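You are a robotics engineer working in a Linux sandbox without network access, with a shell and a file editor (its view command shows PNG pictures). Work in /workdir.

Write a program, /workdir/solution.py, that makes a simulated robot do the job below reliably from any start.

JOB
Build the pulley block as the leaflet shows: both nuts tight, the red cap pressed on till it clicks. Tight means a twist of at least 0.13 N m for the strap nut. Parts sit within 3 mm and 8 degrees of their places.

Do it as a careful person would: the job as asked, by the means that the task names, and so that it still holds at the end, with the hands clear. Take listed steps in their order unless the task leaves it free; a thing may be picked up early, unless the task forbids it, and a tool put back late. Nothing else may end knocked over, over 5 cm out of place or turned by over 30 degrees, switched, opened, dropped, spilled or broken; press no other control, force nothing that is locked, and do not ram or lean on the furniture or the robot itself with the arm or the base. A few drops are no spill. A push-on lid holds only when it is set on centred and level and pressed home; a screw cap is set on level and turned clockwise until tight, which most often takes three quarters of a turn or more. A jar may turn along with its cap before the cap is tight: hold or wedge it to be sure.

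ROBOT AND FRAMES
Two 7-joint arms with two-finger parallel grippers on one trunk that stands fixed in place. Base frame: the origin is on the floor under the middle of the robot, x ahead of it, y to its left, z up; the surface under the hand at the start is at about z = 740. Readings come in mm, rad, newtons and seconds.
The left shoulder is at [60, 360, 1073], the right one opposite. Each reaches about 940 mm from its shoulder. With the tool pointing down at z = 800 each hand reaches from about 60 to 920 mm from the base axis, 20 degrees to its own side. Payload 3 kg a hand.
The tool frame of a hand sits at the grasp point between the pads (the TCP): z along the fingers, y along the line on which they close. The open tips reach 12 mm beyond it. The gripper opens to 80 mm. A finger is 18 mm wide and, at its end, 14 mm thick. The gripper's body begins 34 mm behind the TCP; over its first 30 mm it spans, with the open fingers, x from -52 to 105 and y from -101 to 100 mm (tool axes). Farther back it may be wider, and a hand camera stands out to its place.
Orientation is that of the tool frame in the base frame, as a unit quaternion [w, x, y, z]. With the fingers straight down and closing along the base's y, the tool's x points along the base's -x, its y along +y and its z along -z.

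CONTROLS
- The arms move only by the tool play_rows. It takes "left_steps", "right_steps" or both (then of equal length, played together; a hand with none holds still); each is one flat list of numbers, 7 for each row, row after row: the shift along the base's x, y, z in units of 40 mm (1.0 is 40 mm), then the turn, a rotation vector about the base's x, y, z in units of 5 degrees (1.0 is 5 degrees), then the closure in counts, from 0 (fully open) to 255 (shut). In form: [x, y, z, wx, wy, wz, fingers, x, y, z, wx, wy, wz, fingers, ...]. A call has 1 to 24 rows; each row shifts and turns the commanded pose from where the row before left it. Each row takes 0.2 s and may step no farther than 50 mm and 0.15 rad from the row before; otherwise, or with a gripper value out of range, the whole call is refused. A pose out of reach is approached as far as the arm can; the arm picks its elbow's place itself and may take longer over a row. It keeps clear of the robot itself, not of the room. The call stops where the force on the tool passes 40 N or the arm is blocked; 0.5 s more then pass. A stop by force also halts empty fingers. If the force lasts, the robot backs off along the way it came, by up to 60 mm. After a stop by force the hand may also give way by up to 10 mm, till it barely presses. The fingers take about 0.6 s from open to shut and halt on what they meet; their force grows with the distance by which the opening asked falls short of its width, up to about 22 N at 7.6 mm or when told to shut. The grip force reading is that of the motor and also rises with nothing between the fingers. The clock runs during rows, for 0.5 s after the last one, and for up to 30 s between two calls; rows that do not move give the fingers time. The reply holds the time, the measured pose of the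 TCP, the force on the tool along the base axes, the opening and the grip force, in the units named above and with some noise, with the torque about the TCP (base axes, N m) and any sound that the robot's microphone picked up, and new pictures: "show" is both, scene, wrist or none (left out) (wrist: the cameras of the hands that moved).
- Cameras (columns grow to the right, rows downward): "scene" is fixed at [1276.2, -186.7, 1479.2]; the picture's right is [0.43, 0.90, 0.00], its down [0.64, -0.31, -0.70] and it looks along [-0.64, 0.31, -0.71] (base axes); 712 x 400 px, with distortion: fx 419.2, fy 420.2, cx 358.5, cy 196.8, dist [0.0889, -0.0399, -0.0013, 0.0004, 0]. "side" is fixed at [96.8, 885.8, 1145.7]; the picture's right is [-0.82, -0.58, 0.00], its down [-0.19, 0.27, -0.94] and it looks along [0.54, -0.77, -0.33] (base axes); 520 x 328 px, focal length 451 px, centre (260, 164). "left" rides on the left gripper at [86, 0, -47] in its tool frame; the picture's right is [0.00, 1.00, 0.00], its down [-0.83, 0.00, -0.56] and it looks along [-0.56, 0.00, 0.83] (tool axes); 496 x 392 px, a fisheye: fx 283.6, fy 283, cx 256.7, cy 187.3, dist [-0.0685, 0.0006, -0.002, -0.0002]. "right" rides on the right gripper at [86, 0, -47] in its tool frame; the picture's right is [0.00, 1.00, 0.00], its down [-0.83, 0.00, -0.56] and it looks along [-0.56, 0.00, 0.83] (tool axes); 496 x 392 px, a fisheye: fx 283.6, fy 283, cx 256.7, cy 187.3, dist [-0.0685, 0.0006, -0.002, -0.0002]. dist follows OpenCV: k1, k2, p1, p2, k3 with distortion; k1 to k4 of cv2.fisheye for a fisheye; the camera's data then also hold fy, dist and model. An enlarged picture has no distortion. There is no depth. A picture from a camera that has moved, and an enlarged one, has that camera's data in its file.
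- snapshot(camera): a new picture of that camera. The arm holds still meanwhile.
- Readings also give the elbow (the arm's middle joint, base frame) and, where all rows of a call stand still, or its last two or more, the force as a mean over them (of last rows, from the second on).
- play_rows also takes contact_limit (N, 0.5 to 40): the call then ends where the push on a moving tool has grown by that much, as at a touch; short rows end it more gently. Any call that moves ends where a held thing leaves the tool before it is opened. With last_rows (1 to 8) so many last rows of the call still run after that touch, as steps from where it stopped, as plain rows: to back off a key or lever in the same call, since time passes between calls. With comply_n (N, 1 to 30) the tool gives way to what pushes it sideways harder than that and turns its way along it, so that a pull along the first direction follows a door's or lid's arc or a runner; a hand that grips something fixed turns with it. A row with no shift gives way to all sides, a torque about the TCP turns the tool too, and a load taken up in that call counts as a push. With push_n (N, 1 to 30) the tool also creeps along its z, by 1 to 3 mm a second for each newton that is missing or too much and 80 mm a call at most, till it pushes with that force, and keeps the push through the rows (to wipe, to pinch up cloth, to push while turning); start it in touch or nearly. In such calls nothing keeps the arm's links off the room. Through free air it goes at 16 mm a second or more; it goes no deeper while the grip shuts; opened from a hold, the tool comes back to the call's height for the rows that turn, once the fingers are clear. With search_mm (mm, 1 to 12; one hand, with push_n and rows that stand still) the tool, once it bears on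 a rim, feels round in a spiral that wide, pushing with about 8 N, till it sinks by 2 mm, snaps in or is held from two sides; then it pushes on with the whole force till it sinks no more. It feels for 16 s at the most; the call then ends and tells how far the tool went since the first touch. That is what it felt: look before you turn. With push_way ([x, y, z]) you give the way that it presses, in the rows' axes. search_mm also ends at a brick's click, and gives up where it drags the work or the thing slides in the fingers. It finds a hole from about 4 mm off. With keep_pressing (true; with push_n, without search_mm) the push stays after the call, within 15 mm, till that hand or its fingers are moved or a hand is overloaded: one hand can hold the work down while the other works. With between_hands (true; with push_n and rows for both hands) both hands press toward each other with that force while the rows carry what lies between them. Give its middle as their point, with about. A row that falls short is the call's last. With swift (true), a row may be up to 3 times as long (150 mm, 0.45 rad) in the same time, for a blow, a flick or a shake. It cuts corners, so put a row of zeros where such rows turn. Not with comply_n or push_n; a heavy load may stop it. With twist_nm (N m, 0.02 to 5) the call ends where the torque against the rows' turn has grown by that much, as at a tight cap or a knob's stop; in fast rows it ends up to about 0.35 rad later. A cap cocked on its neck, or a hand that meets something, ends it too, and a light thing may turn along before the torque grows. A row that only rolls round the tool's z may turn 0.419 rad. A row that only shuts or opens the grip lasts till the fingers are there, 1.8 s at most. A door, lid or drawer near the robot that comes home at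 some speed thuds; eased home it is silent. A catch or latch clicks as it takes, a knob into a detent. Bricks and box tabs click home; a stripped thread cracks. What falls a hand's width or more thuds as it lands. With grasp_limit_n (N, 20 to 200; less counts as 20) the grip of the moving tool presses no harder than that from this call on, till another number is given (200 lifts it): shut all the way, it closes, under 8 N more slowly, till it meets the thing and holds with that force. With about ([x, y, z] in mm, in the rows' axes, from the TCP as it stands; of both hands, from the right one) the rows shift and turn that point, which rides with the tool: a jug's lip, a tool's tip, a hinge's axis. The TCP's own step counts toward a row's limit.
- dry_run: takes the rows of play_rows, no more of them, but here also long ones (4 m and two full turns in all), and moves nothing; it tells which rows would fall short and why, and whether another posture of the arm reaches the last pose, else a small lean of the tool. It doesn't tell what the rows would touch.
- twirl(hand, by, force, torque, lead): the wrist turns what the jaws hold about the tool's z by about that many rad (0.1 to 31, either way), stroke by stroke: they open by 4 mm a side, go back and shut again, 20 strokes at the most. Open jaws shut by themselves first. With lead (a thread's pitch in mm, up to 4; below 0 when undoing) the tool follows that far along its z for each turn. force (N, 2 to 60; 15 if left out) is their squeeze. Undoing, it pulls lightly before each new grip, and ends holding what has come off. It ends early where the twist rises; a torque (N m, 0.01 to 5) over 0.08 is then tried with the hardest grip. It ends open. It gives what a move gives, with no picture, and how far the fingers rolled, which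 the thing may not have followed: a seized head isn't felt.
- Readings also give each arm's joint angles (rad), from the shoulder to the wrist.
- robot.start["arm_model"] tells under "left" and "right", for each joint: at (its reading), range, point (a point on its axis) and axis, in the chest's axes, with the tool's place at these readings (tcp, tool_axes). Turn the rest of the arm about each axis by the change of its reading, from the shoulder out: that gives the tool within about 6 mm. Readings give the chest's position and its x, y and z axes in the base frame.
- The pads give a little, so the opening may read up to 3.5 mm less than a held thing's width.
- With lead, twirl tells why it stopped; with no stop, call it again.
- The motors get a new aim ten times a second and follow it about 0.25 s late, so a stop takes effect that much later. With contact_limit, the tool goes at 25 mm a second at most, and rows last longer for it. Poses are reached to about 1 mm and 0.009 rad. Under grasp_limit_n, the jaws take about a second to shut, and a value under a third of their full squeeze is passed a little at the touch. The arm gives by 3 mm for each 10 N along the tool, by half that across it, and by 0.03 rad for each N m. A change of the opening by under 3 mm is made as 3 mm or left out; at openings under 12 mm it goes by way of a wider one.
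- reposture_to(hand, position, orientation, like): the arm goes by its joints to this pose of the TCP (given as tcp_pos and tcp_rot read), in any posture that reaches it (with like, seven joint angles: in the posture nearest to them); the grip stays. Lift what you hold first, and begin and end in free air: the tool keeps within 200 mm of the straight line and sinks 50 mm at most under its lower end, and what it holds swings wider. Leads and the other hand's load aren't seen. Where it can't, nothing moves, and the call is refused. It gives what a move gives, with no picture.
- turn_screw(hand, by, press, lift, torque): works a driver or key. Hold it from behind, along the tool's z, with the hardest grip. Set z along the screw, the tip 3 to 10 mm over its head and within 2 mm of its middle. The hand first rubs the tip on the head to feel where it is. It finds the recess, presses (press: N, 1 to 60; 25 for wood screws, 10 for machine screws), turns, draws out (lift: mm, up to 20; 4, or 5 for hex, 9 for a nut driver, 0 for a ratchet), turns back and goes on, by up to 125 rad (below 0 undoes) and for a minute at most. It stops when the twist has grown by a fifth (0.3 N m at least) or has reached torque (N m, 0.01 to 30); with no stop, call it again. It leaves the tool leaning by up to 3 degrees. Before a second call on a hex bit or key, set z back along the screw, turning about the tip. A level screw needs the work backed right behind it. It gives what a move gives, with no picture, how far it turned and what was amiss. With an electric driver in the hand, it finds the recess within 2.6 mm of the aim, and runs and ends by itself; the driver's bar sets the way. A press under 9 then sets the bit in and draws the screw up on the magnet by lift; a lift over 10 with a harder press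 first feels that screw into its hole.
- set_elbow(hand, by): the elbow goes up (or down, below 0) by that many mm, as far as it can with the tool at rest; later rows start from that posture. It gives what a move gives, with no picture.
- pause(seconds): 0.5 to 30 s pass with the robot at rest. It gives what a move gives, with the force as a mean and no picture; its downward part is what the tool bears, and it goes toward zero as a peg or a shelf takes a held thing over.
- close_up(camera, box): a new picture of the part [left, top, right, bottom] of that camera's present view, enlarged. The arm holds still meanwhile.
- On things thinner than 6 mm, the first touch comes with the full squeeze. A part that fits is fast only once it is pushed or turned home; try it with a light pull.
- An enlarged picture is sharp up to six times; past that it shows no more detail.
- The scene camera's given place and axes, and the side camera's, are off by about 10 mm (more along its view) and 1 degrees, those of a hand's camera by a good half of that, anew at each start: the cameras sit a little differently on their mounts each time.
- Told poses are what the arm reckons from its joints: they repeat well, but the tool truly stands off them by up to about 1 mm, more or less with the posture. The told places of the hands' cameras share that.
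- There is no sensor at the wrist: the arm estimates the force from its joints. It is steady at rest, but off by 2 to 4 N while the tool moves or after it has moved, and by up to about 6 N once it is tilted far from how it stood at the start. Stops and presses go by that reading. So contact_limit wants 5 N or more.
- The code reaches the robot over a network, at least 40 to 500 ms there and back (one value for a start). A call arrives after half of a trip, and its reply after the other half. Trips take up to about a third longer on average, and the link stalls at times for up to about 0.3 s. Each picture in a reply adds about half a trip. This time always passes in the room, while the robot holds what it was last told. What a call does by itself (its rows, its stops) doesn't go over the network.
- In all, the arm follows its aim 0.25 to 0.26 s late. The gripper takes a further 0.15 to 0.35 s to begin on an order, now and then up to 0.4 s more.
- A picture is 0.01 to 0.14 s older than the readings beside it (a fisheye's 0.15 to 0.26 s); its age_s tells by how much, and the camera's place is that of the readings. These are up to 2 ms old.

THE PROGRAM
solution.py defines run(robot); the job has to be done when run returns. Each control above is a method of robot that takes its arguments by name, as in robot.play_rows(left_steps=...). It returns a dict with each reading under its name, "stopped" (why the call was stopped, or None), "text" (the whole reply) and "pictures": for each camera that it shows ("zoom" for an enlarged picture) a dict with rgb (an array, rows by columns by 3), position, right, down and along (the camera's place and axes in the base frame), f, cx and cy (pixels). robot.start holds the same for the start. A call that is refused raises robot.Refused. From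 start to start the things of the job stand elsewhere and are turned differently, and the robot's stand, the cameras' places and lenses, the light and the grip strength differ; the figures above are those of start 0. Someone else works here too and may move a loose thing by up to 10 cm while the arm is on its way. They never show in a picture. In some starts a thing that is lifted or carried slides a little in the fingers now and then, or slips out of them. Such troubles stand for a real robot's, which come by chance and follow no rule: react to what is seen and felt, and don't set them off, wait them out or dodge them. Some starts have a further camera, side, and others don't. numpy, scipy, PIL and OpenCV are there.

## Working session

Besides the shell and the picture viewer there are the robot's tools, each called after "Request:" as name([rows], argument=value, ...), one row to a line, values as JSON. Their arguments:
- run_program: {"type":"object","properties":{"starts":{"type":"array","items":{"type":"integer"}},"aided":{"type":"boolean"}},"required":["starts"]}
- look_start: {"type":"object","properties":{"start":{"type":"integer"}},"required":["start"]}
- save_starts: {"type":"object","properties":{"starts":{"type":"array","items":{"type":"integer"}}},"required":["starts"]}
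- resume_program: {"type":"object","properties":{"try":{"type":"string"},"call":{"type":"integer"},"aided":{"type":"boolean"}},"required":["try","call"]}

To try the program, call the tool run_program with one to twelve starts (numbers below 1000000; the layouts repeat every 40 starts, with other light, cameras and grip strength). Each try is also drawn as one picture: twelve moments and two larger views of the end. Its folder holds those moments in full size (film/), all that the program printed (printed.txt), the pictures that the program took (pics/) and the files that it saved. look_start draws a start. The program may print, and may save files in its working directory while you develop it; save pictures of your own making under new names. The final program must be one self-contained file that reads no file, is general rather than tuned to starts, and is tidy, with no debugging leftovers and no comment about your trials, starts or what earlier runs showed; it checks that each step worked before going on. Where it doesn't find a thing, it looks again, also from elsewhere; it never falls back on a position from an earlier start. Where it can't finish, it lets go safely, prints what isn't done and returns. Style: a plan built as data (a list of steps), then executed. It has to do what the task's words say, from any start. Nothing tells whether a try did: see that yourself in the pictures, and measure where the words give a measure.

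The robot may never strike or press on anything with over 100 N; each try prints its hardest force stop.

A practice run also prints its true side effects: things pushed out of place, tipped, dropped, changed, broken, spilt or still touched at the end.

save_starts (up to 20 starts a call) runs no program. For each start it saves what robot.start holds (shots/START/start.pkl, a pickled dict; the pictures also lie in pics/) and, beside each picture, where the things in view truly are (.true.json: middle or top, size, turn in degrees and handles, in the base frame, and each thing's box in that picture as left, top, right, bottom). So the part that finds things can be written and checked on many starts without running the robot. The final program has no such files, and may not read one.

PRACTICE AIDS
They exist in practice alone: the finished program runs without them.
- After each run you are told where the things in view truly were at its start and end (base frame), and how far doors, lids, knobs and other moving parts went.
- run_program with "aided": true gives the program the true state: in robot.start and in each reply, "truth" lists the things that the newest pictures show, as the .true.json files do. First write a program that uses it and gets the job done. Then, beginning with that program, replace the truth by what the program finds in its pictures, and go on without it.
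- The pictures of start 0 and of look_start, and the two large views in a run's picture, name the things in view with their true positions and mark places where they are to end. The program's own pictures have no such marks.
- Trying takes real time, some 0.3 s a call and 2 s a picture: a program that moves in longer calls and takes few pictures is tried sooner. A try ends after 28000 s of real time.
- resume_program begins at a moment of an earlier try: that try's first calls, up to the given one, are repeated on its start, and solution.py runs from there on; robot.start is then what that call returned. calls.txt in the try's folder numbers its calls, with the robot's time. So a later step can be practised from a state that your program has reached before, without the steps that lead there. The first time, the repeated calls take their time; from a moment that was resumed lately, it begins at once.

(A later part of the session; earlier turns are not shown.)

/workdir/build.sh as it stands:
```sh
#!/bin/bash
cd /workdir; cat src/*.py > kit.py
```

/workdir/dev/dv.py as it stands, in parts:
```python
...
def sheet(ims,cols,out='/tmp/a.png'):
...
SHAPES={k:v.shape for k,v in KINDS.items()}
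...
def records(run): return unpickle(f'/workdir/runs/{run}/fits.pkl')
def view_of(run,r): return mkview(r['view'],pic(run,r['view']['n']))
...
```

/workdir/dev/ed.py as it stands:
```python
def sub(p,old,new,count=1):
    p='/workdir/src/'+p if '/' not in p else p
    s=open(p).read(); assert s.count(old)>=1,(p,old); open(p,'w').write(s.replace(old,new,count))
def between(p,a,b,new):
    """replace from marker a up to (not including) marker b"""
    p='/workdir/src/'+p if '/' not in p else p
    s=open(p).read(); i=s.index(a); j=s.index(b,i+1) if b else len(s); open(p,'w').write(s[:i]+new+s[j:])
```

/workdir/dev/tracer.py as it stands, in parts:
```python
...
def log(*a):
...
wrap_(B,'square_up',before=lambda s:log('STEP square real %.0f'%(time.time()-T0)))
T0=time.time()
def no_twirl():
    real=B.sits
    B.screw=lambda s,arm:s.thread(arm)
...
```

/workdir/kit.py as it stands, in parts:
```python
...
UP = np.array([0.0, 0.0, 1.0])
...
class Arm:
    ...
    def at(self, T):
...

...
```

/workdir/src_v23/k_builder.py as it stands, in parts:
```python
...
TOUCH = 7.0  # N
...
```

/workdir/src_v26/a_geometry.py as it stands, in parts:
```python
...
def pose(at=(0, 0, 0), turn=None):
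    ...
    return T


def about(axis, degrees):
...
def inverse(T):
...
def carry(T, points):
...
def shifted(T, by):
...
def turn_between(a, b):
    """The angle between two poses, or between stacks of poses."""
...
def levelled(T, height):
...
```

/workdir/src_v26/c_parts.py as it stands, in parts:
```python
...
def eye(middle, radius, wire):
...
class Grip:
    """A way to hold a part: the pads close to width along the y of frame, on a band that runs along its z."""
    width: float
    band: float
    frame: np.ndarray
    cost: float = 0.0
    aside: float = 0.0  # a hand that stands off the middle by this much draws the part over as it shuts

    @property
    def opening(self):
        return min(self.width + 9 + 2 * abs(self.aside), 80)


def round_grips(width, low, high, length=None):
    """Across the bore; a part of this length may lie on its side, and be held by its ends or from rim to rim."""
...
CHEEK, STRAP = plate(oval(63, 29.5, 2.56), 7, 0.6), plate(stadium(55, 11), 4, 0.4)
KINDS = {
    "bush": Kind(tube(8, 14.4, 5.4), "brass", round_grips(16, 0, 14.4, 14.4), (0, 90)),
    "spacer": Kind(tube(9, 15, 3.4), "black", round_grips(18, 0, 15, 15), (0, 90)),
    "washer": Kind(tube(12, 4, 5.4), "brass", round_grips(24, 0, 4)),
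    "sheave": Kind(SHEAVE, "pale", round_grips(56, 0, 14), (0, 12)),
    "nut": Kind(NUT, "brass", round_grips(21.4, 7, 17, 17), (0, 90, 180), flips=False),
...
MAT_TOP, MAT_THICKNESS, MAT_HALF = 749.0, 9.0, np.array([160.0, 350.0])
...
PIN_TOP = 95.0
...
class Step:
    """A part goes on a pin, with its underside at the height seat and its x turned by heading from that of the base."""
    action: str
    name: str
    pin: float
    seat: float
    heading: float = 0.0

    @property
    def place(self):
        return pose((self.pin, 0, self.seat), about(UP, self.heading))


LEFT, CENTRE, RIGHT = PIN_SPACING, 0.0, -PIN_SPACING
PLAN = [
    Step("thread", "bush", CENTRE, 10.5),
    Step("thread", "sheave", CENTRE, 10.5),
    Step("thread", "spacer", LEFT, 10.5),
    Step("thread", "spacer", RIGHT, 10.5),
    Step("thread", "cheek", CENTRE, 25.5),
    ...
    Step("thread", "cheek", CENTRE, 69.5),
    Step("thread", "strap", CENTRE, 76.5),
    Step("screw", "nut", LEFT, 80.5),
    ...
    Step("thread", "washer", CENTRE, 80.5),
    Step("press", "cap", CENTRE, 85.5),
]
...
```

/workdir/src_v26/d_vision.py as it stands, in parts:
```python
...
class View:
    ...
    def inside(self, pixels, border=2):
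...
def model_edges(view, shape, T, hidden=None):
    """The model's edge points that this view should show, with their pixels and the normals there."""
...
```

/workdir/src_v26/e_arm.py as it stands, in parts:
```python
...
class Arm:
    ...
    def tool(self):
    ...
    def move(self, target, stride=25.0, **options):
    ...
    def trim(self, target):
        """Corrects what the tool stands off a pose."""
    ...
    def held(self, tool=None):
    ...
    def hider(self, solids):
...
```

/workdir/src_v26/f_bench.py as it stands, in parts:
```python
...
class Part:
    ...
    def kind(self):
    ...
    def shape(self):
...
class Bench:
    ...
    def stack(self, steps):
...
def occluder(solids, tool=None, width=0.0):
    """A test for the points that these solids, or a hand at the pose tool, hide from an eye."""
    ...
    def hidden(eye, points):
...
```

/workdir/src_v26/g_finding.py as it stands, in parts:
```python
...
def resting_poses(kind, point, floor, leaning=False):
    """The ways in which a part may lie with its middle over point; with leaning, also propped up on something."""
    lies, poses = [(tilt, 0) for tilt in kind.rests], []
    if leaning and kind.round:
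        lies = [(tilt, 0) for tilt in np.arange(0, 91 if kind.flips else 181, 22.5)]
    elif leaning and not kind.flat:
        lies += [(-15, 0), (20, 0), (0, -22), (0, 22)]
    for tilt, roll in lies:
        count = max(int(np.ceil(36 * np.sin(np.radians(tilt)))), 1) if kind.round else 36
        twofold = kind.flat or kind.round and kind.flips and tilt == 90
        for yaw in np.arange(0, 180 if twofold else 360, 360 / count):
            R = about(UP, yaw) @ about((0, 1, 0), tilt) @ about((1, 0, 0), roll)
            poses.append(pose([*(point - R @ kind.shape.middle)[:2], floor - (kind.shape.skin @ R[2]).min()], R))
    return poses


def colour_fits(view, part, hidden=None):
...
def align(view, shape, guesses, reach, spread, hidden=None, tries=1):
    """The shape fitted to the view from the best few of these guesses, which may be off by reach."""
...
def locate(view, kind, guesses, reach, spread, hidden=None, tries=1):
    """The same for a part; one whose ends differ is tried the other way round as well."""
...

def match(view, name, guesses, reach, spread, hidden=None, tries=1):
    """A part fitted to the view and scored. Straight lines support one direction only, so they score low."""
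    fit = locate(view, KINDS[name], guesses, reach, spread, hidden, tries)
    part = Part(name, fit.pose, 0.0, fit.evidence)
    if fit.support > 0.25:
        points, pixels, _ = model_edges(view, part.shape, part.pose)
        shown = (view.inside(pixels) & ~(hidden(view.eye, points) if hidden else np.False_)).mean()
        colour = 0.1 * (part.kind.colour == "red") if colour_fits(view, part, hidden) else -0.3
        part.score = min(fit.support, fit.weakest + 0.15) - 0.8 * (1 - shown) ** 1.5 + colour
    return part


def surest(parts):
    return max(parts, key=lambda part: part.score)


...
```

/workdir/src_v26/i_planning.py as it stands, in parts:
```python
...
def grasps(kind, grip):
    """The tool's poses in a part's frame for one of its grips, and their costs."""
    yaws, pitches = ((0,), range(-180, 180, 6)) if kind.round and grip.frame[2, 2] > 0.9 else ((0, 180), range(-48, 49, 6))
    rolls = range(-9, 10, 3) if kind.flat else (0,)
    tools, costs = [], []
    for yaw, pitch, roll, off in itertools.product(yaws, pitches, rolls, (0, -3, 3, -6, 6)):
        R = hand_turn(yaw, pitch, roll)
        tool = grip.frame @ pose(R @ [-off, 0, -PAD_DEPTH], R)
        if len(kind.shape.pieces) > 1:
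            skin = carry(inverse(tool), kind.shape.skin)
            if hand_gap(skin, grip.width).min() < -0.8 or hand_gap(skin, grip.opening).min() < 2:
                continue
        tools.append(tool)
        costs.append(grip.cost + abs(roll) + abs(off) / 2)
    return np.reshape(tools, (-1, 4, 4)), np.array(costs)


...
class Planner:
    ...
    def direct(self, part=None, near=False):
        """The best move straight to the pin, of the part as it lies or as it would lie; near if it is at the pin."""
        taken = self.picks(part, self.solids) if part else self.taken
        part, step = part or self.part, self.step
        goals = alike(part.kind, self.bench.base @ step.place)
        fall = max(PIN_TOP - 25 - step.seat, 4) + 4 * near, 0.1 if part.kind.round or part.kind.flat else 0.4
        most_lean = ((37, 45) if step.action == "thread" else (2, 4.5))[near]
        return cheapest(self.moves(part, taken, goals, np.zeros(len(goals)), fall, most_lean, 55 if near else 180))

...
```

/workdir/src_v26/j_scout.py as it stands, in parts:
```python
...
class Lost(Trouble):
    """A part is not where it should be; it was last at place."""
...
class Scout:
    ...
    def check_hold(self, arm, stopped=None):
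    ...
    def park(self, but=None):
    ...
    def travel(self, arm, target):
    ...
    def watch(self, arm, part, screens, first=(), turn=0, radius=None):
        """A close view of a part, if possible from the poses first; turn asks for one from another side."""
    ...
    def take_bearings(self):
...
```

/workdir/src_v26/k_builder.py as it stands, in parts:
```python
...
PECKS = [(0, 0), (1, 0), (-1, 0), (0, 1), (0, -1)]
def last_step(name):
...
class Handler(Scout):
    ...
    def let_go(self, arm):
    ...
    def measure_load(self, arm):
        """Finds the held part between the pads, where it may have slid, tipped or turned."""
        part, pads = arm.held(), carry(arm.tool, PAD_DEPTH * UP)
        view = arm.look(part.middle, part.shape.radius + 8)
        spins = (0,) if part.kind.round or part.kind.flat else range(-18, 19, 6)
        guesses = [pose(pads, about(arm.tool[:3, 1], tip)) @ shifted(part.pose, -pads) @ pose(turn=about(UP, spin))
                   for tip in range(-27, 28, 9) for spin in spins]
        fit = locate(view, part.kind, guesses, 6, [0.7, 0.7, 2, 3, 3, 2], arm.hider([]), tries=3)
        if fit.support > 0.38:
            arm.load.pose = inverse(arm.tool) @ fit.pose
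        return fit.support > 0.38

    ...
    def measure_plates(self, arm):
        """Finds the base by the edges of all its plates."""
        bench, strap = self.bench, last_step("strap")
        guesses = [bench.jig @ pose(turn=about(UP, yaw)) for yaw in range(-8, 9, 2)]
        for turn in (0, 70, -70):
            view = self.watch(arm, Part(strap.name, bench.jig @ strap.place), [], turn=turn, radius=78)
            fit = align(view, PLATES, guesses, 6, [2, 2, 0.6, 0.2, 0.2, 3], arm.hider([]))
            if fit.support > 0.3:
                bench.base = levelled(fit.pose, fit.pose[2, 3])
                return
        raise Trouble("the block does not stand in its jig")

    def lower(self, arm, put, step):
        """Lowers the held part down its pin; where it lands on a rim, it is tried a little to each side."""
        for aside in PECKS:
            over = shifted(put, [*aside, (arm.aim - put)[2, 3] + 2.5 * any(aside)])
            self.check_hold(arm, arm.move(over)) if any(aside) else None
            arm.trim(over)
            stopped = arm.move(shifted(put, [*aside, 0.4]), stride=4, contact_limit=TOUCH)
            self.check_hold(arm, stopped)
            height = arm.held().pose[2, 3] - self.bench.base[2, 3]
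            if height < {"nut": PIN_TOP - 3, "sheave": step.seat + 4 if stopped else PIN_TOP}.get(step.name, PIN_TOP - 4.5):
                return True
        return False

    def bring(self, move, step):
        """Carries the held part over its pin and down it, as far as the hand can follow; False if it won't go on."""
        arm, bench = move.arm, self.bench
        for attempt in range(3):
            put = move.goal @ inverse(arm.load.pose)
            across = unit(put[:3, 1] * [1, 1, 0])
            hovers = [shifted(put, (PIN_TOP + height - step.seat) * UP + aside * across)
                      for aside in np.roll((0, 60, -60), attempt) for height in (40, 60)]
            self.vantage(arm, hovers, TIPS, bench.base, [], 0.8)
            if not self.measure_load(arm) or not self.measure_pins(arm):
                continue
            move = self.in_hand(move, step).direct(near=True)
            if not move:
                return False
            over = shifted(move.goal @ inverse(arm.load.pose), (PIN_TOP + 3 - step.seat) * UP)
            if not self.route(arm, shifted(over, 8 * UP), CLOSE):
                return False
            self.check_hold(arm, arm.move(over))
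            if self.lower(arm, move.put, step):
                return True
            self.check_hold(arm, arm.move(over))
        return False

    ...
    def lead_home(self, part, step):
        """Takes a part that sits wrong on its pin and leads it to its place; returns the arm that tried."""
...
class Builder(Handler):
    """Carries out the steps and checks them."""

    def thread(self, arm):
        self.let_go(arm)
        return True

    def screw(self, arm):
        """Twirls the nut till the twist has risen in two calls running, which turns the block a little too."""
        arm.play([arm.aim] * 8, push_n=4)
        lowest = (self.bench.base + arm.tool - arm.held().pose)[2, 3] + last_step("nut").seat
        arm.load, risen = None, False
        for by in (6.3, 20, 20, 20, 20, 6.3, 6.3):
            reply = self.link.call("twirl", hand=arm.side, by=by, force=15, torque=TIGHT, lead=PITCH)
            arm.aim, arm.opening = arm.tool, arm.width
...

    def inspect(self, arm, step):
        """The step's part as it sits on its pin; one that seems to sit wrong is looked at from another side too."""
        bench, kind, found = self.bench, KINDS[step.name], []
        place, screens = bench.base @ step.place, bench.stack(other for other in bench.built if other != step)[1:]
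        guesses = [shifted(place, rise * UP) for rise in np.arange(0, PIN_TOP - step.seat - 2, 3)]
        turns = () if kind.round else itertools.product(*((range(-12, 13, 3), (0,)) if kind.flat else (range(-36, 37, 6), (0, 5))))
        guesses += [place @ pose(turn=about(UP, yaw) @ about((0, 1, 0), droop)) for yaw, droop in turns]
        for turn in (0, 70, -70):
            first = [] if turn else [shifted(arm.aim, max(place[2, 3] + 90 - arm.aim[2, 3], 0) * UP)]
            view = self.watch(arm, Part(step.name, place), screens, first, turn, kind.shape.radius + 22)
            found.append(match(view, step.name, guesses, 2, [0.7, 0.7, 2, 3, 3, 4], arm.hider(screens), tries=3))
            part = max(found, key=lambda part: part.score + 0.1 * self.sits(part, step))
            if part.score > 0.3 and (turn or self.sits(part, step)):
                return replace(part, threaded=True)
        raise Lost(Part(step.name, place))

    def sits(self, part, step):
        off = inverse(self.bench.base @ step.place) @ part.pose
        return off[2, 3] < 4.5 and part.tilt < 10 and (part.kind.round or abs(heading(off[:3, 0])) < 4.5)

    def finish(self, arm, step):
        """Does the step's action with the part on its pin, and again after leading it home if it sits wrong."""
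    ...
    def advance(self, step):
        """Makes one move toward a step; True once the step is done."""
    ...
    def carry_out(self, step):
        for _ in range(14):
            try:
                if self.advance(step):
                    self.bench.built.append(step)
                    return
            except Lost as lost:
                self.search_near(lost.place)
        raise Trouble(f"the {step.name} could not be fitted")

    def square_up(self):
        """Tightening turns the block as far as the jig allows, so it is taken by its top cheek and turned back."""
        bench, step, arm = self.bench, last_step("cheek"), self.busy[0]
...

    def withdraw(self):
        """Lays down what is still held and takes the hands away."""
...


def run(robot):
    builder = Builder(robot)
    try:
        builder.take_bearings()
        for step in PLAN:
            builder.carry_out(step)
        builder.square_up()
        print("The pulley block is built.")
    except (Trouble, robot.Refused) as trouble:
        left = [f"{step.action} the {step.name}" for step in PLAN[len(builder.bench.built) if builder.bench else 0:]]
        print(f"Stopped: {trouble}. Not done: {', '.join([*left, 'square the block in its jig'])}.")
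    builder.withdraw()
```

View /tmp/a.png

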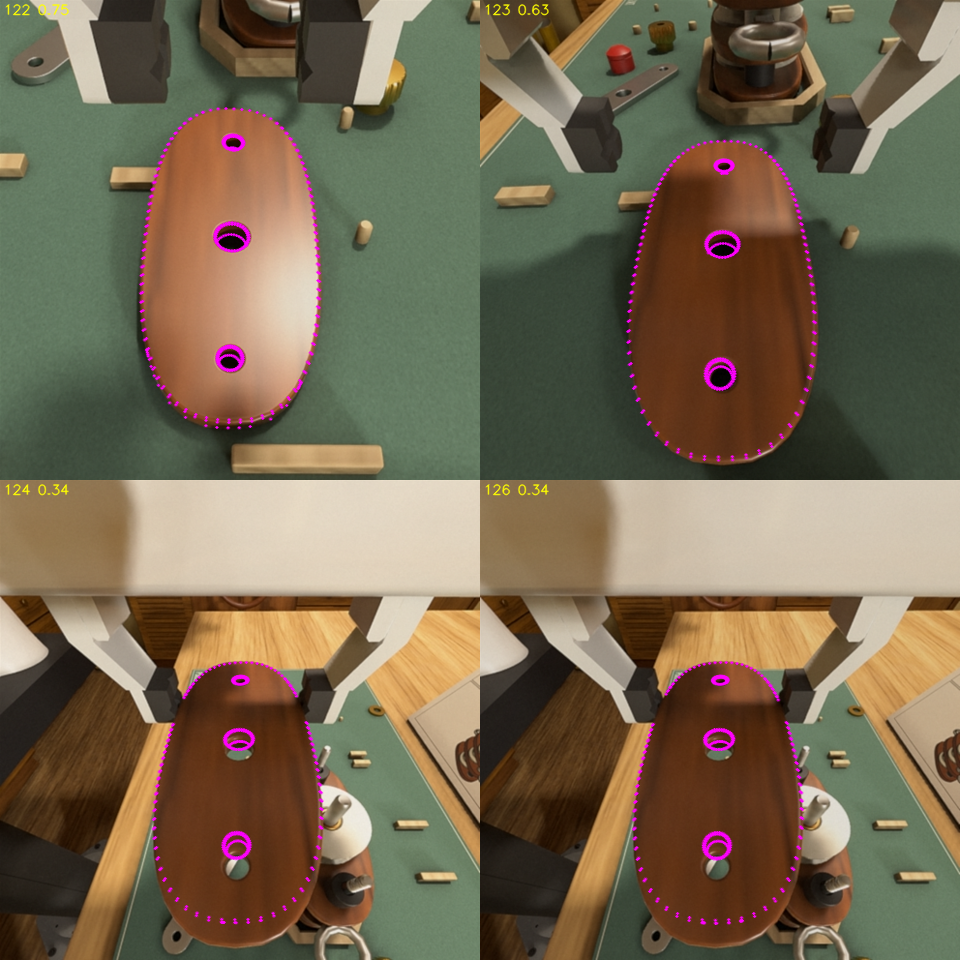

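```bash
cd /workdir && cat > /tmp/e.py <<'E'
from ed import *
K='k_builder.py'
between(K,'''        spins = (0,) if part.kind.round or part.kind.flat''','''        fit = locate(view, part.kind, guesses, 6''','''        slips = [pose((x, 0, 0)) for x in range(-8, 9, 4)] if part.kind.flat else [np.eye(4)]
        if part.kind.swivels:
            slips = [pose(turn=about(UP, spin)) for spin in range(-18, 19, 6)]
        guesses = [pose(pads, about(arm.tool[:3, 1], tip)) @ shifted(part.pose, -pads) @ slip
                   for tip in range(-27, 28, 9) for slip in slips]
''')
between(K,'''        for aside in PECKS:''','''    def bring(''','''        for aside in PECKS:
            over = shifted(put, [*aside, (arm.aim - put)[2, 3]])
            if any(aside):
                over = shifted(over, 2.5 * UP)
                self.check_hold(arm, arm.move(over))
            arm.trim(over)
            stopped = arm.move(shifted(put, [*aside, 0.4]), stride=4, contact_limit=TOUCH)
            self.check_hold(arm, stopped)
            enough = PIN_TOP - (3 if step.action == "screw" else 4.5)
            if step.name == "sheave":
                enough = step.seat + 4 if stopped else PIN_TOP
            if arm.held().pose[2, 3] - self.bench.base[2, 3] < enough:
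                return True
        return False

''')
between(K,'''        guesses = [shifted(place, rise * UP)''','''        for turn in (0, 70, -70):
            first''','''        highest = 1 if step in bench.built else PIN_TOP - step.seat - 2
        guesses = [shifted(place, rise * UP) for rise in np.arange(0, highest, 3)]
        if kind.flat:
            guesses += [place @ pose(turn=about(UP, yaw)) for yaw in range(-12, 13, 3)]
        if kind.swivels:
            guesses += [place @ pose(turn=about(UP, yaw) @ about((0, 1, 0), droop))
                        for yaw in range(-72, 73, 6) for droop in (0, 5)]
''')
sub(K,'''                if self.advance(step):
                    self.bench.built.append(step)
                    return
''','''                if self.advance(step):
                    self.bench.built.append(step)
                    return
''')
between(K,'''    def square_up(self):''','''    def withdraw(self):''','''    def straighten_eyes(self):
        """Turns the eyes back by their rings where later parts have jolted them round on their pins."""
        for step in (step for step in PLAN if KINDS[step.name].swivels):
            self.flaws.pop(step.name, None)
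            try:
                self.finish(self.busy[0], step)
            except Trouble as trouble:
                self.flaws[step.name] = trouble

    def square_up(self):
        """Tightening turns the block as far as the jig allows, so it is taken by its top cheek and turned back."""
        bench, step, arm = self.bench, last_step("cheek"), self.busy[0]
        ends = [(x, 0, 0) for x in (CHEEK.low[0], CHEEK.high[0])]
        for tries_left in (3, 2, 1, 0):
            self.measure_plates(arm)
            if np.hypot(*(carry(bench.base, ends) - carry(bench.jig, ends)).T[:2]).max() < 2.8 - 0.4 * tries_left:
                return
            if tries_left:
                cheek, bench.base = Part(step.name, levelled(bench.base, MAT_TOP) @ step.place), bench.jig
                arm = self.lead_home(cheek, step)
                self.let_go(arm)
        self.flaws["block"] = "the block stays a little askew in its jig"

''')
between(K,'def run(robot):',None,'''def run(robot):
    builder = Builder(robot)
    try:
        builder.take_bearings()
        for step in PLAN:
            builder.carry_out(step)
            for check in step.checks:
                getattr(builder, check)()
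        print("The pulley block is built.")
    except (Trouble, robot.Refused) as trouble:
        print(f"Stopped: {trouble}.")
        for step in PLAN[len(builder.bench.built) if builder.bench else 0:]:
            print(f"Not done: {step.action} the {step.name}.")
    for flaw in builder.flaws.values():
        print(f"Not right: {flaw}.")
    builder.withdraw()
''')
sub(K,'''    """Carries out the steps and checks them."""
''','''    """Carries out the steps and checks them."""

    def __init__(self, robot):
        super().__init__(robot)
        self.flaws = {}  # what is amiss but does not keep the job from going on
''')
C='c_parts.py'
sub(C,'''    @property
    def over(self):''','''    @property
    def swivels(self):
        return not self.round and not self.flat

    @property
    def over(self):''')
sub(C,'''    heading: float = 0.0
''','''    heading: float = 0.0
    checks: tuple = ()  # what is seen to once the part is on
''')
sub(C,'''Step("thread", "strap", CENTRE, 76.5),''','''Step("thread", "strap", CENTRE, 76.5, checks=("straighten_eyes",)),''')
sub(C,'''Step("press", "cap", CENTRE, 85.5),''','''Step("press", "cap", CENTRE, 85.5, checks=("square_up", "straighten_eyes", "square_up")),''')
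sub('i_planning.py','if len(kind.shape.pieces) > 1:','if kind.swivels:')
sub('g_finding.py','elif leaning and not kind.flat:','elif leaning and kind.swivels:')
sub('i_planning.py','0.1 if part.kind.round or part.kind.flat else 0.4','0.4 if part.kind.swivels else 0.1')
E
./py /tmp/e.py && ./build.sh && cat > /tmp/t.py <<'E'
from dv import *
import time
for run in ['036_start58','036_start57','036_start63']:
  for r in records(run):
    if r['ctx']=='load' and r['shape'] in('cheek','strap'):
        v=view_of(run,r); hid=occluder([],*r['hidden'][1:]); t=time.time()
        g=[G@pose((x,0,0)) for G in r['guesses'] for x in range(-8,9,4)]
        fit=align(v,SHAPES[r['shape']],g,r['reach'],r['spread'],hid,3)
        print(run,v.n,r['shape'],'%.2f -> %.2f'%(r['support'],fit.support),(inverse(r['pose'])@fit.pose)[:3,3],'%.1f'%turn_between(r['pose'],fit.pose),'%.1fs'%(time.time()-t))
E
./py /tmp/t.py
```

```text
036_start58 58 cheek 0.47 -> 0.61 [ 3.43 -0.27 -2.58] 2.7 0.6s
036_start58 89 cheek 0.62 -> 0.62 [0. 0. 0.] 0.0 0.5s
036_start58 124 cheek 0.34 -> 0.64 [-4.68 -0.09 -0.29] 3.1 0.5s
036_start58 125 cheek 0.33 -> 0.64 [-4.89  0.13 -0.42] 3.1 0.5s
036_start58 126 cheek 0.34 -> 0.63 [-4.58 -0.07 -0.36] 3.1 0.5s
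036_start58 130 cheek 0.72 -> 0.72 [0. 0. 0.] 0.0 0.6s
036_start58 135 strap 0.70 -> 0.70 [0. 0. 0.] 0.0 0.8s
036_start57 61 cheek 0.68 -> 0.68 [-0.24  0.02 -0.07] 0.2 0.5s
036_start57 89 cheek 0.60 -> 0.60 [0. 0. 0.] 0.0 0.6s
036_start57 114 cheek 0.60 -> 0.60 [0. 0. 0.] 0.0 0.5s
036_start57 119 strap 0.65 -> 0.65 [0. 0. 0.] 0.0 0.7s
036_start63 58 cheek 0.60 -> 0.60 [0. 0. 0.] 0.0 0.6s
036_start63 85 cheek 0.59 -> 0.59 [0. 0. 0.] 0.0 0.6s
036_start63 126 cheek 0.59 -> 0.59 [0. 0. 0.] 0.0 0.5s
036_start63 131 strap 0.62 -> 0.62 [0. 0. 0.] 0.0 0.6s
```

```bash
cd /workdir && cat > /tmp/t.py <<'E'
from dv import *
import time,os
for run in sorted(r for r in os.listdir('runs') if r.startswith('036')):
  for r in records(run):
    if r['ctx']=='load' and r['support']<0.58:
        v=view_of(run,r); hid=occluder([],*r['hidden'][1:]); t=time.time(); tool=r['hidden'][1]
        g=[shifted(G,x*tool[:3,0]+z*tool[:3,2]) for G in r['guesses'] for x in (-6,0,6) for z in (0,4)]
        fit=align(v,SHAPES[r['shape']],g,r['reach'],r['spread'],hid,3)
        if len(r['guesses'])>1: print(run,v.n,r['shape'],'%.2f -> %.2f'%(r['support'],fit.support),(inverse(r['pose'])@fit.pose)[:3,3],'%.1f'%turn_between(r['pose'],fit.pose),'%.1fs'%(time.time()-t))
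E
./py /tmp/t.py
```

```text
036_start58 58 cheek 0.47 -> 0.66 [ 3.08 -0.4  -2.98] 2.7 0.6s
036_start58 124 cheek 0.34 -> 0.64 [-4.72 -0.07 -0.31] 3.1 0.5s
036_start58 125 cheek 0.33 -> 0.64 [-4.91  0.14 -0.42] 3.2 0.5s
036_start58 126 cheek 0.34 -> 0.64 [-4.6  -0.04 -0.36] 3.1 0.5s
036_start60 81 large eye 0.53 -> 0.52 [-0.03 -0.01 -0.02] 0.0 1.9s
036_start63 43 sheave 0.58 -> 0.58 [ 0.01  0.   -0.01] 0.0 0.4s
036_start63 73 small eye 0.54 -> 0.54 [0. 0. 0.] 0.0 2.3s
036_start67 90 large eye 0.55 -> 0.56 [0.06 0.01 0.  ] 0.1 1.9s
036_start67 95 cheek 0.58 -> 0.58 [ 0.01  0.   -0.02] 0.0 0.6s
036_start68 58 cheek 0.46 -> 0.64 [-1.75 -0.89 -2.22] 3.5 0.6s
036_start68 81 large eye 0.56 -> 0.56 [ 0.05  0.03 -0.  ] 0.1 1.8s
```

```bash
cd /workdir && cat > /tmp/e.py <<'E'
from ed import *
K='k_builder.py'
between(K,'''        slips = [pose''','''        fit = locate(view, part.kind, guesses, 6''','''        slides = itertools.product((-6, 0, 6), (0,), (0, 4)) if part.kind.flat else [(0, 0, 0)]
        spins = range(-18, 19, 6) if part.kind.swivels else (0,)
        guesses = [pose(pads + arm.tool[:3, :3] @ slide, about(arm.tool[:3, 1], tip)) @ shifted(part.pose, -pads)
                   @ pose(turn=about(UP, spin)) for slide in slides for tip in range(-27, 28, 9) for spin in spins]
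''')
sub(K,'''        for step in (step for step in PLAN if KINDS[step.name].swivels):
''','''        self.measure_plates(self.busy[0])
        for step in (step for step in PLAN if KINDS[step.name].swivels):
''')
sub('c_parts.py','("square_up", "straighten_eyes", "square_up")','("straighten_eyes", "square_up")')
sub('/workdir/dev/tracer.py',"T0=time.time()\n","T0=time.time()\nwrap_(B,'straighten_eyes',before=lambda s:log('STEP eyes'))\n")
E
./py /tmp/e.py && ./build.sh && cat > solution.py <<'E'
import sys; sys.path[:0]=['/workdir','/workdir/dev']
from resume import *
def run(robot):
    b=builder(robot,'036_start60',16)
    b.busy=[a for a in b.arms if not a.at(a.home)]
    try:
        b.straighten_eyes(); print(b.flaws)
        b.busy and b.travel(b.arms[0],b.arms[0].home)
        b.straighten_eyes(); print(b.flaws)
        b.travel(b.arms[1],b.arms[1].home)
        b.straighten_eyes(); print(b.flaws)
        b.park()
    finally:
        sheet([cv2.imdecode(i,1) for i in tracer.S['ims']],8,'fits0.jpg')
E
```

```text
(no output)
```

Request:
resume_program(try="036_start60", call=404)

```text
start 60: the program ran to its end; ended at 1023 s after 70 calls; force stops 0; side effects: none; picture: runs/037_start60/film.png
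truly, at the start (base frame, mm): bronze bush middle [792.0, 166.0, 756.0], turned 110.0 degrees; white sheave middle [642.0, 362.0, 753.0], turned -53.0 degrees; black spacer middle [758.0, 209.0, 756.0], turned 121.0 degrees; black spacer middle [734.0, 406.0, 747.0], turned -56.0 degrees; teak cheek middle [560.0, -268.0, 760.0], turned -90.0 degrees; bronze bush middle [791.0, 110.0, 756.0], turned -74.0 degrees; white sheave middle [593.0, 208.0, 756.0], turned 49.0 degrees; small becket eye middle [775.0, -117.0, 755.0], turned -21.0 degrees; large head eye middle [560.0, 37.0, 755.0], turned 124.0 degrees; teak cheek middle [665.0, -268.0, 760.0], turned -90.0 degrees; bronze bush middle [663.0, 158.0, 756.0], turned 79.0 degrees; white sheave middle [800.0, 287.0, 756.0], turned -71.0 degrees; black spacer middle [675.0, 227.0, 756.0], turned -171.0 degrees; black spacer middle [521.0, 408.0, 747.0], turned -112.0 degrees; teak cheek middle [770.0, -268.0, 760.0], turned -90.0 degrees; steel strap middle [775.0, 0.0, 759.0], turned -90.0 degrees
truly, at the end (base frame, mm): bronze bush middle [665.0, -1.0, 789.0], turned 76.0 degrees; white sheave middle [665.0, 0.0, 811.0], turned -36.0 degrees; black spacer middle [666.0, -44.0, 811.0], turned 167.0 degrees; black spacer middle [666.0, -44.0, 767.0], turned -110.0 degrees; teak cheek middle [665.0, -1.0, 778.0], turned -89.0 degrees; bronze bush middle [666.0, 0.0, 811.0], turned -101.0 degrees; white sheave middle [665.0, -1.0, 789.0], turned 4.0 degrees; small becket eye middle [665.0, 59.0, 789.0], turned 90.0 degrees; large head eye middle [671.0, -65.0, 789.0], turned -75.0 degrees; teak cheek middle [665.0, 0.0, 800.0], turned -90.0 degrees; bronze bush middle [665.0, 0.0, 767.0], turned 77.0 degrees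; white sheave middle [665.0, 0.0, 767.0], turned -101.0 degrees; black spacer middle [664.0, 43.0, 767.0], turned 174.0 degrees; black spacer middle [666.0, 44.0, 811.0], turned -142.0 degrees; teak cheek middle [666.0, -1.0, 822.0], turned -90.0 degrees; steel strap middle [666.0, -1.0, 827.0], turned -90.0 degrees
{'small eye': Lost('the small eye is not to be seen'), 'large eye': Lost('the large eye is not to be seen')}
{'small eye': Lost('the small eye is not to be seen'), 'large eye': Lost('the large eye is not to be seen')}
{'large eye': Lost('the large eye is not to be seen')}
```

```bash
cd /workdir; cut -c1-200 runs/037_start60/trace.txt
```

```text
   0    0.0 STEP eyes
   2  816.8      fit plates PLATES pic 1 sup 0.69 d [0.5 -0.9 -0.3] rot [0.2 0.5 8.4]
   2  816.8   PLATES [0.0 -0.8 -0.3] 0.4
   4  821.9      fit inspect small eye pic 2 sup 0.62 d [2.5 -0.6 0.9] rot [0.6 0.1 -9.8]
   7  833.7      fit inspect small eye pic 3 sup 0.62 d [2.0 -0.8 -1.1] rot [-0.5 2.9 -9.2]
  10  846.1      fit inspect small eye pic 4 sup 0.63 d [3.0 -0.8 0.6] rot [-2.3 -0.5 -10.0]
  10  846.1 LOST in inspect [664 57 789]
  13  856.4      fit inspect large eye pic 5 sup 0.62 d [5.0 1.4 0.7] rot [1.5 0.6 15.5]
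  15  862.1      fit inspect large eye pic 6 sup 0.49 d [5.3 1.4 0.5] rot [0.4 -1.2 15.3]
  17  866.4      fit inspect large eye pic 7 sup 0.45 d [5.7 2.3 -1.5] rot [5.1 0.4 16.6]
  17  866.4 LOST in inspect [665 -66 789]
  19  874.1 STEP eyes
  21  878.2      fit plates PLATES pic 8 sup 0.72 d [0.8 -0.7 0.0] rot [0.3 0.7 8.1]
  21  878.2   PLATES [0.1 -0.5 0.0] 0.1
  23  882.3      fit inspect small eye pic 9 sup 0.66 d [2.2 -0.7 0.3] rot [0.2 0.5 -9.8]
  25  887.2      fit inspect small eye pic 10 sup 0.52 d [3.0 -1.1 -2.7] rot [-3.9 -1.8 -12.4]
  25  887.2   SEAT small eye [-0.5 0.3 0.2] tilt 0.6 yaw -9.8
  25  887.2   LEAD HOME small eye
  32  906.4     play_rows r {'contact_limit': 7.0} tcp [670.3 75.7 795.6] F [2.7 1.4 2.3] w 31.4    
  33  907.9      shut to 17.8
  33  907.9   take small eye r (669 76 795 y80 p-5 r0)->(664 77 795 y90 p-6 r0) drop 0 cost 24 grip w21 c14 a0 sh 1.0 st 681 w 17.8 g 34 
  34  910.2     play_rows r {'contact_limit': 7.0} tcp [664.7 77.0 795.9] F [2.3 -0.1 0.5] w 17.8    
  38  919.3      fit inspect small eye pic 11 sup 0.64 d [0.5 0.0 0.4] rot [-0.3 -0.3 -1.0]
  41  931.0      fit inspect small eye pic 12 sup 0.57 d [-0.1 -0.1 -0.7] rot [0.2 1.6 -0.7]
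  44  943.1      fit inspect small eye pic 13 sup 0.65 d [0.3 -0.1 0.1] rot [-2.6 -1.1 -1.1]
  44  943.1 LOST in inspect [664 58 789]
  47  952.1      fit inspect large eye pic 14 sup 0.54 d [5.5 1.1 0.4] rot [1.2 -0.1 15.6]
  49  956.4      fit inspect large eye pic 15 sup 0.49 d [5.5 1.2 0.3] rot [0.4 -0.9 15.7]
  51  960.3      fit inspect large eye pic 16 sup 0.45 d [5.9 2.0 -1.8] rot [5.2 0.2 16.8]
  51  960.3 LOST in inspect [665 -65 789]
  52  966.1 STEP eyes
  54  970.2      fit plates PLATES pic 17 sup 0.68 d [0.7 -0.6 0.0] rot [0.2 0.5 8.3]
  54  970.2   PLATES [0.2 -0.5 0.0] 0.3
  56  975.5      fit inspect small eye pic 18 sup 0.64 d [0.5 -0.0 0.2] rot [-0.6 -0.7 -1.1]
  59  987.0      fit inspect small eye pic 19 sup 0.56 d [-0.2 -0.1 -0.4] rot [0.1 1.6 -0.8]
  62  998.8      fit inspect small eye pic 20 sup 0.66 d [0.5 -0.2 0.4] rot [-1.3 -1.1 -1.3]
  62  998.8   SEAT small eye [-0.4 -0.3 0.8] tilt 1.7 yaw -1.3
  65 1007.8      fit inspect large eye pic 21 sup 0.53 d [5.5 2.2 -1.8] rot [1.0 -2.9 15.0]
  67 1012.5      fit inspect large eye pic 22 sup 0.49 d [5.2 1.1 -0.1] rot [0.2 -1.6 15.3]
  69 1016.9      fit inspect large eye pic 23 sup 0.46 d [5.7 1.8 -1.3] rot [5.2 0.5 16.4]
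  69 1016.9 LOST in inspect [665 -65 789]
```

View /workdir/runs/037_start60/fits0.jpg

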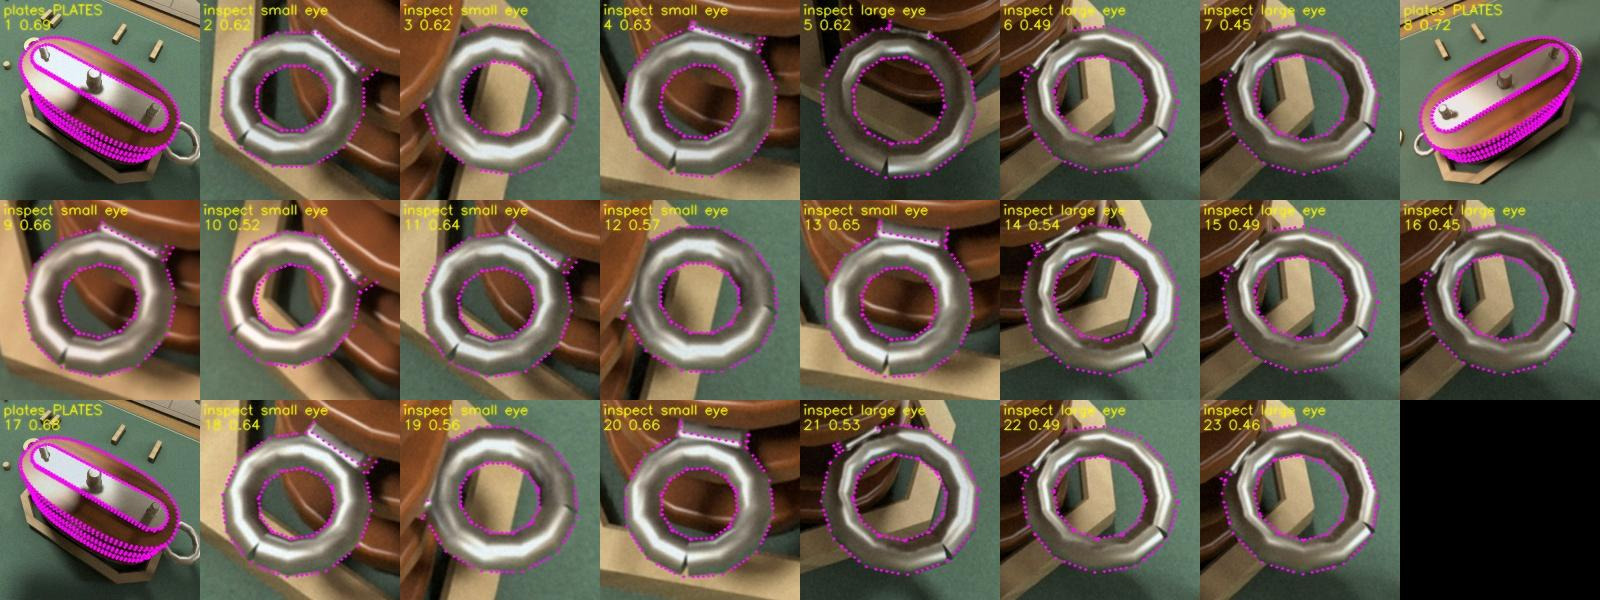

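```bash
cd /workdir && cat > /tmp/e.py <<'E'
from ed import *
K='k_builder.py'
between(K,'''    def inspect(self, arm, step):''','''    def sits(''','''    def inspect(self, arm, step):
        """The step's part as it sits on its pin; one that seems to sit wrong is looked at from another side too."""
        bench, kind, covered, found = self.bench, KINDS[step.name], step in self.bench.built, []
        place, screens = bench.base @ step.place, bench.stack(other for other in bench.built if other != step)[1:]
        guesses = [shifted(place, rise * UP) for rise in np.arange(0, 1 if covered else PIN_TOP - step.seat - 2, 3)]
        if kind.flat:
            guesses += [place @ pose(turn=about(UP, yaw)) for yaw in range(-12, 13, 3)]
        if kind.swivels:
            guesses += [place @ pose(turn=about(UP, yaw) @ about((0, 1, 0), droop))
                        for yaw in range(-72, 73, 6) for droop in (0, 5)]
        for turn in (0, 70, -70):
            first = [] if turn else [shifted(arm.aim, max(place[2, 3] + 90 - arm.aim[2, 3], 0) * UP)]
            view = self.watch(arm, Part(step.name, place), screens, first, turn, kind.shape.radius + 22)
            found.append(match(view, step.name, guesses, 2, [0.7, 0.7, 2, 3, 3, 4], arm.hider(screens), 3, covered))
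            part = max(found, key=lambda part: part.score + 0.1 * self.sits(part, step))
            if part.score > 0.3 and (turn or self.sits(part, step)):
                return replace(part, threaded=True)
        raise Lost(Part(step.name, place))

''')
between('g_finding.py','def match(','def surest(','''def match(view, name, guesses, reach, spread, hidden=None, tries=1, covered=False):
    """A part fitted to the view and scored. Straight lines support one direction only, so they score low.

    So does a part of which little shows, unless it is known to be covered.
    """
    fit = locate(view, KINDS[name], guesses, reach, spread, hidden, tries)
    part = Part(name, fit.pose, min(fit.support, fit.weakest + 0.15) if fit.support > 0.25 else 0.0, fit.evidence)
    if part.score and not covered:
        points, pixels, _ = model_edges(view, part.shape, part.pose)
        shown = (view.inside(pixels) & ~(hidden(view.eye, points) if hidden else np.False_)).mean()
        colour = 0.1 * (part.kind.colour == "red") if colour_fits(view, part, hidden) else -0.3
        part.score += colour - 0.8 * (1 - shown) ** 1.5
    return part


''')
E
./py /tmp/e.py && ./build.sh && cat > solution.py <<'E'
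import sys; sys.path[:0]=['/workdir','/workdir/dev']
from resume import *
def run(robot):
    b=builder(robot,'036_start60',16)
    b.busy=[a for a in b.arms if not a.at(a.home)]
    try:
        b.straighten_eyes(); print(b.flaws)
        b.park()
    finally:
        sheet([cv2.imdecode(i,1) for i in tracer.S['ims']],8,'fits0.jpg')
E
```

```text
(no output)
```

Request:
resume_program(try="036_start60", call=404)

```text
start 60: the program ran to its end; ended at 903 s after 35 calls; force stops 0; side effects: none; picture: runs/038_start60/film.png
truly, at the start (base frame, mm): bronze bush middle [792.0, 166.0, 756.0], turned 110.0 degrees; white sheave middle [642.0, 362.0, 753.0], turned -53.0 degrees; black spacer middle [758.0, 209.0, 756.0], turned 121.0 degrees; black spacer middle [734.0, 406.0, 747.0], turned -56.0 degrees; teak cheek middle [560.0, -268.0, 760.0], turned -90.0 degrees; bronze bush middle [791.0, 110.0, 756.0], turned -74.0 degrees; white sheave middle [593.0, 208.0, 756.0], turned 49.0 degrees; small becket eye middle [775.0, -117.0, 755.0], turned -21.0 degrees; large head eye middle [560.0, 37.0, 755.0], turned 124.0 degrees; teak cheek middle [665.0, -268.0, 760.0], turned -90.0 degrees; bronze bush middle [663.0, 158.0, 756.0], turned 79.0 degrees; white sheave middle [800.0, 287.0, 756.0], turned -71.0 degrees; black spacer middle [675.0, 227.0, 756.0], turned -171.0 degrees; black spacer middle [521.0, 408.0, 747.0], turned -112.0 degrees; teak cheek middle [770.0, -268.0, 760.0], turned -90.0 degrees; steel strap middle [775.0, 0.0, 759.0], turned -90.0 degrees
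truly, at the end (base frame, mm): white sheave middle [665.0, 0.0, 811.0], turned -36.0 degrees; black spacer middle [666.0, -44.0, 811.0], turned 167.0 degrees; black spacer middle [666.0, -44.0, 767.0], turned -110.0 degrees; teak cheek middle [666.0, -1.0, 778.0], turned -89.0 degrees; white sheave middle [665.0, -1.0, 789.0], turned 4.0 degrees; small becket eye middle [665.0, 59.0, 789.0], turned 90.0 degrees; large head eye middle [665.0, -66.0, 789.0], turned -91.0 degrees; teak cheek middle [666.0, 0.0, 800.0], turned -90.0 degrees; white sheave middle [665.0, 0.0, 767.0], turned -101.0 degrees; black spacer middle [664.0, 43.0, 767.0], turned 174.0 degrees; black spacer middle [665.0, 44.0, 811.0], turned -142.0 degrees; teak cheek middle [665.0, -1.0, 822.0], turned -90.0 degrees; steel strap middle [666.0, 0.0, 827.0], turned -90.0 degrees; axle washer middle [703.0, 107.0, 751.0], turned -44.0 degrees; strap nut middle [589.0, -109.0, 757.0], turned 92.0 degrees; strap nut middle [782.0, -165.0, 757.0], turned 116.0 degrees
{}
```

```bash
cd /workdir; cut -c1-200 runs/038_start60/trace.txt
```

```text
   0    0.0 STEP eyes
   2  816.8      fit plates PLATES pic 1 sup 0.69 d [0.7 -1.0 -0.2] rot [0.2 0.5 8.5]
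   2  816.8   PLATES [0.2 -0.8 -0.2] 0.5
   4  822.1      fit inspect small eye pic 2 sup 0.60 d [2.8 -0.5 -0.0] rot [-1.1 -1.6 -10.2]
   7  833.9      fit inspect small eye pic 3 sup 0.61 d [1.9 -0.8 -1.2] rot [-1.1 2.7 -8.9]
   7  833.9   SEAT small eye [-0.7 0.7 -0.8] tilt 2.9 yaw -8.9
   7  833.9   LEAD HOME small eye
  13  848.9     play_rows r {'contact_limit': 7.0} tcp [669.7 76.0 793.2] F [0.9 -0.4 2.2] w 31.4    
  14  850.4      shut to 17.8
  14  850.4   take small eye r (669 75 793 y81 p-7 r2)->(663 76 795 y90 p-6 r0) drop 0 cost 25 grip w21 c14 a0 sh 1.0 st 689 w 17.8 g 34 
  15  852.7     play_rows r {'contact_limit': 7.0} tcp [664.5 76.6 794.2] F [1.5 1.2 -0.5] w 17.8    
  19  861.9      fit inspect small eye pic 4 sup 0.63 d [0.6 0.1 0.3] rot [-0.4 -0.2 -0.7]
  19  861.9   SEAT small eye [0.0 -0.5 0.4] tilt 0.4 yaw -0.7
  21  869.2      fit inspect large eye pic 5 sup 0.54 d [5.1 1.4 0.9] rot [1.1 -0.7 15.1]
  23  873.7      fit inspect large eye pic 6 sup 0.49 d [5.2 1.5 0.2] rot [0.6 -1.3 15.1]
  23  873.7   SEAT large eye [-0.8 -0.2 1.3] tilt 1.3 yaw 15.1
  23  873.7   LEAD HOME large eye
  29  887.4     play_rows r {'contact_limit': 7.0} tcp [673.8 -78.1 796.1] F [0.5 1.2 2.3] w 43.6    
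  30  889.1      shut to 33.7
  30  889.1   take large eye r (674 -78 796 y105 p19 r0)->(665 -79 795 y90 p18 r0) drop 0 cost 21 grip w35 c14 a0 sh 1.0 st 584 w 33.7 g 34 
  31  892.0     play_rows r {'contact_limit': 7.0} tcp [665.0 -80.2 796.2] F [0.9 0.6 2.9] w 33.7    
  34  896.7      fit inspect large eye pic 7 sup 0.71 d [-0.6 -0.6 0.9] rot [-0.1 0.2 -1.5]
  34  896.7   SEAT large eye [0.6 -0.0 0.9] tilt 0.2 yaw -1.5
```

```bash
cd /workdir && cp -r src src_v27 && awk 'length>120 {print FILENAME":"FNR": "$0}' src/*.py; cat > /tmp/u.py <<'E'
import re,ast,collections
s=open('/workdir/kit.py').read(); t=ast.parse(s)
w=collections.Counter(re.findall(r'[A-Za-z_]\w*',s))
names=set()
for n in ast.walk(t):
    if isinstance(n,(ast.FunctionDef,ast.ClassDef)): names.add(n.name)
    if isinstance(n,ast.Name) and isinstance(n.ctx,ast.Store): names.add(n.id)
    if isinstance(n,ast.Attribute) and isinstance(n.ctx,ast.Store): names.add(n.attr)
    if isinstance(n,ast.arg): names.add(n.arg)
print([n for n in names if w[n]<2])
for f in ast.walk(t):
    if isinstance(f,ast.FunctionDef):
        st={n.id for n in ast.walk(f) if isinstance(n,ast.Name) and isinstance(n.ctx,ast.Store)}|{a.arg for a in f.args.args}
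        ld={n.id for n in ast.walk(f) if isinstance(n,ast.Name) and isinstance(n.ctx,ast.Load)}
        if st-ld-{'_','self'}: print(f.name,st-ld-{'_','self'})
E
./py /tmp/u.py; cat build.sh
```

```text
src/d_vision.py:119:         corner = np.clip(np.round(pixels[some] / shrink).astype(int) + pad - far, 0, np.array(windows.shape[2:0:-1]) - 1)
src/e_arm.py:70:         return wrap(heading(np.einsum("...ji,...j->...i", T[..., :3, :3], self.shoulder - T[..., :3, 3])) + 45 * self.sign)
src/g_finding.py:55:     return [(crowd[pixel[1], pixel[0]] * min(1, room / 40), view, pixel) for pixel, room in zip(pixels[keep], margin[keep])]
src/g_finding.py:89:     """One view tells a part's tilt and distance least surely, so one that all but lies square on something is laid so."""
src/g_finding.py:154:     return grounded(view, max(found, key=lambda part: part.score + (part.score > SURE) * part.shape.radius / 100), bench, 6)
src/g_finding.py:160:     if part.score < (CERTAIN if mistaken else SURE) or any(overlap(part, other) for other in bench.loose + bench.fitted()):
src/g_finding.py:202:         found = [match(view, name, resting_poses(KINDS[name], point, floor, leaning=True), 16, [3, 3, 4, 4, 4, 8], hidden)
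src/g_finding.py:211:     return min(one.shape.gap(carry(inverse(one.pose) @ other.pose, other.shape.skin)).min() for one, other in ((a, b), (b, a)))
src/i_planning.py:34:     yaws, pitches = ((0,), range(-180, 180, 6)) if kind.round and grip.frame[2, 2] > 0.9 else ((0, 180), range(-48, 49, 6))
src/i_planning.py:142:             found += [Move(arm, part, grip, poses[pick[k]], frames[pick[k]], shifted(puts[k], drop * UP), goals[goal[k]],
src/i_planning.py:222:         """The ways to push the part along, the short ones first: an arm, a pose with one open finger behind it, a shift."""
src/i_planning.py:225:         core = carry(part.pose, shape.middle + (shape.skin - shape.middle) * (1 - [4, 4, 0] / (shape.high - shape.middle)))
src/i_planning.py:250:             return min(least_cost(self.picks(moved, self.solids)), 60) + (np.linalg.norm(shift) - 2 * min(abs(along), 90)) / 4
src/i_planning.py:256:         return least_cost(self.picks(self.part, self.bench.stack(PLAN[:PLAN.index(self.step)]))) > least_cost(self.taken) + 15
src/j_scout.py:150:             views += [self.view(arm, stance(point, yaw, 10, 230), point, 98) for point in points if self.nearer(point) is arm]
src/j_scout.py:154:                 recognise([self.watch(self.nearer(place), blob, bench.around(place, 15), turn=yaw, radius=55)], bench, close=True)
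src/k_builder.py:79:         return Planner(self.arms, self.bench, part, step, [(arm, move.grip, arm.tool[None], part.pose[None], np.zeros(1))])
src/k_builder.py:256:             if self.snapped() or force[2] > MOST_PRESS or arm.play([shifted(arm.aim, [*0.1 * force[:2], -2])] * 2)["stopped"]:
src/k_builder.py:322:         """Frees one of the parts that cannot be taken: by moving off a neighbour or, where that is no help, by a shove."""
[]
#!/bin/bash
cd /workdir; cat src/*.py > kit.py
```

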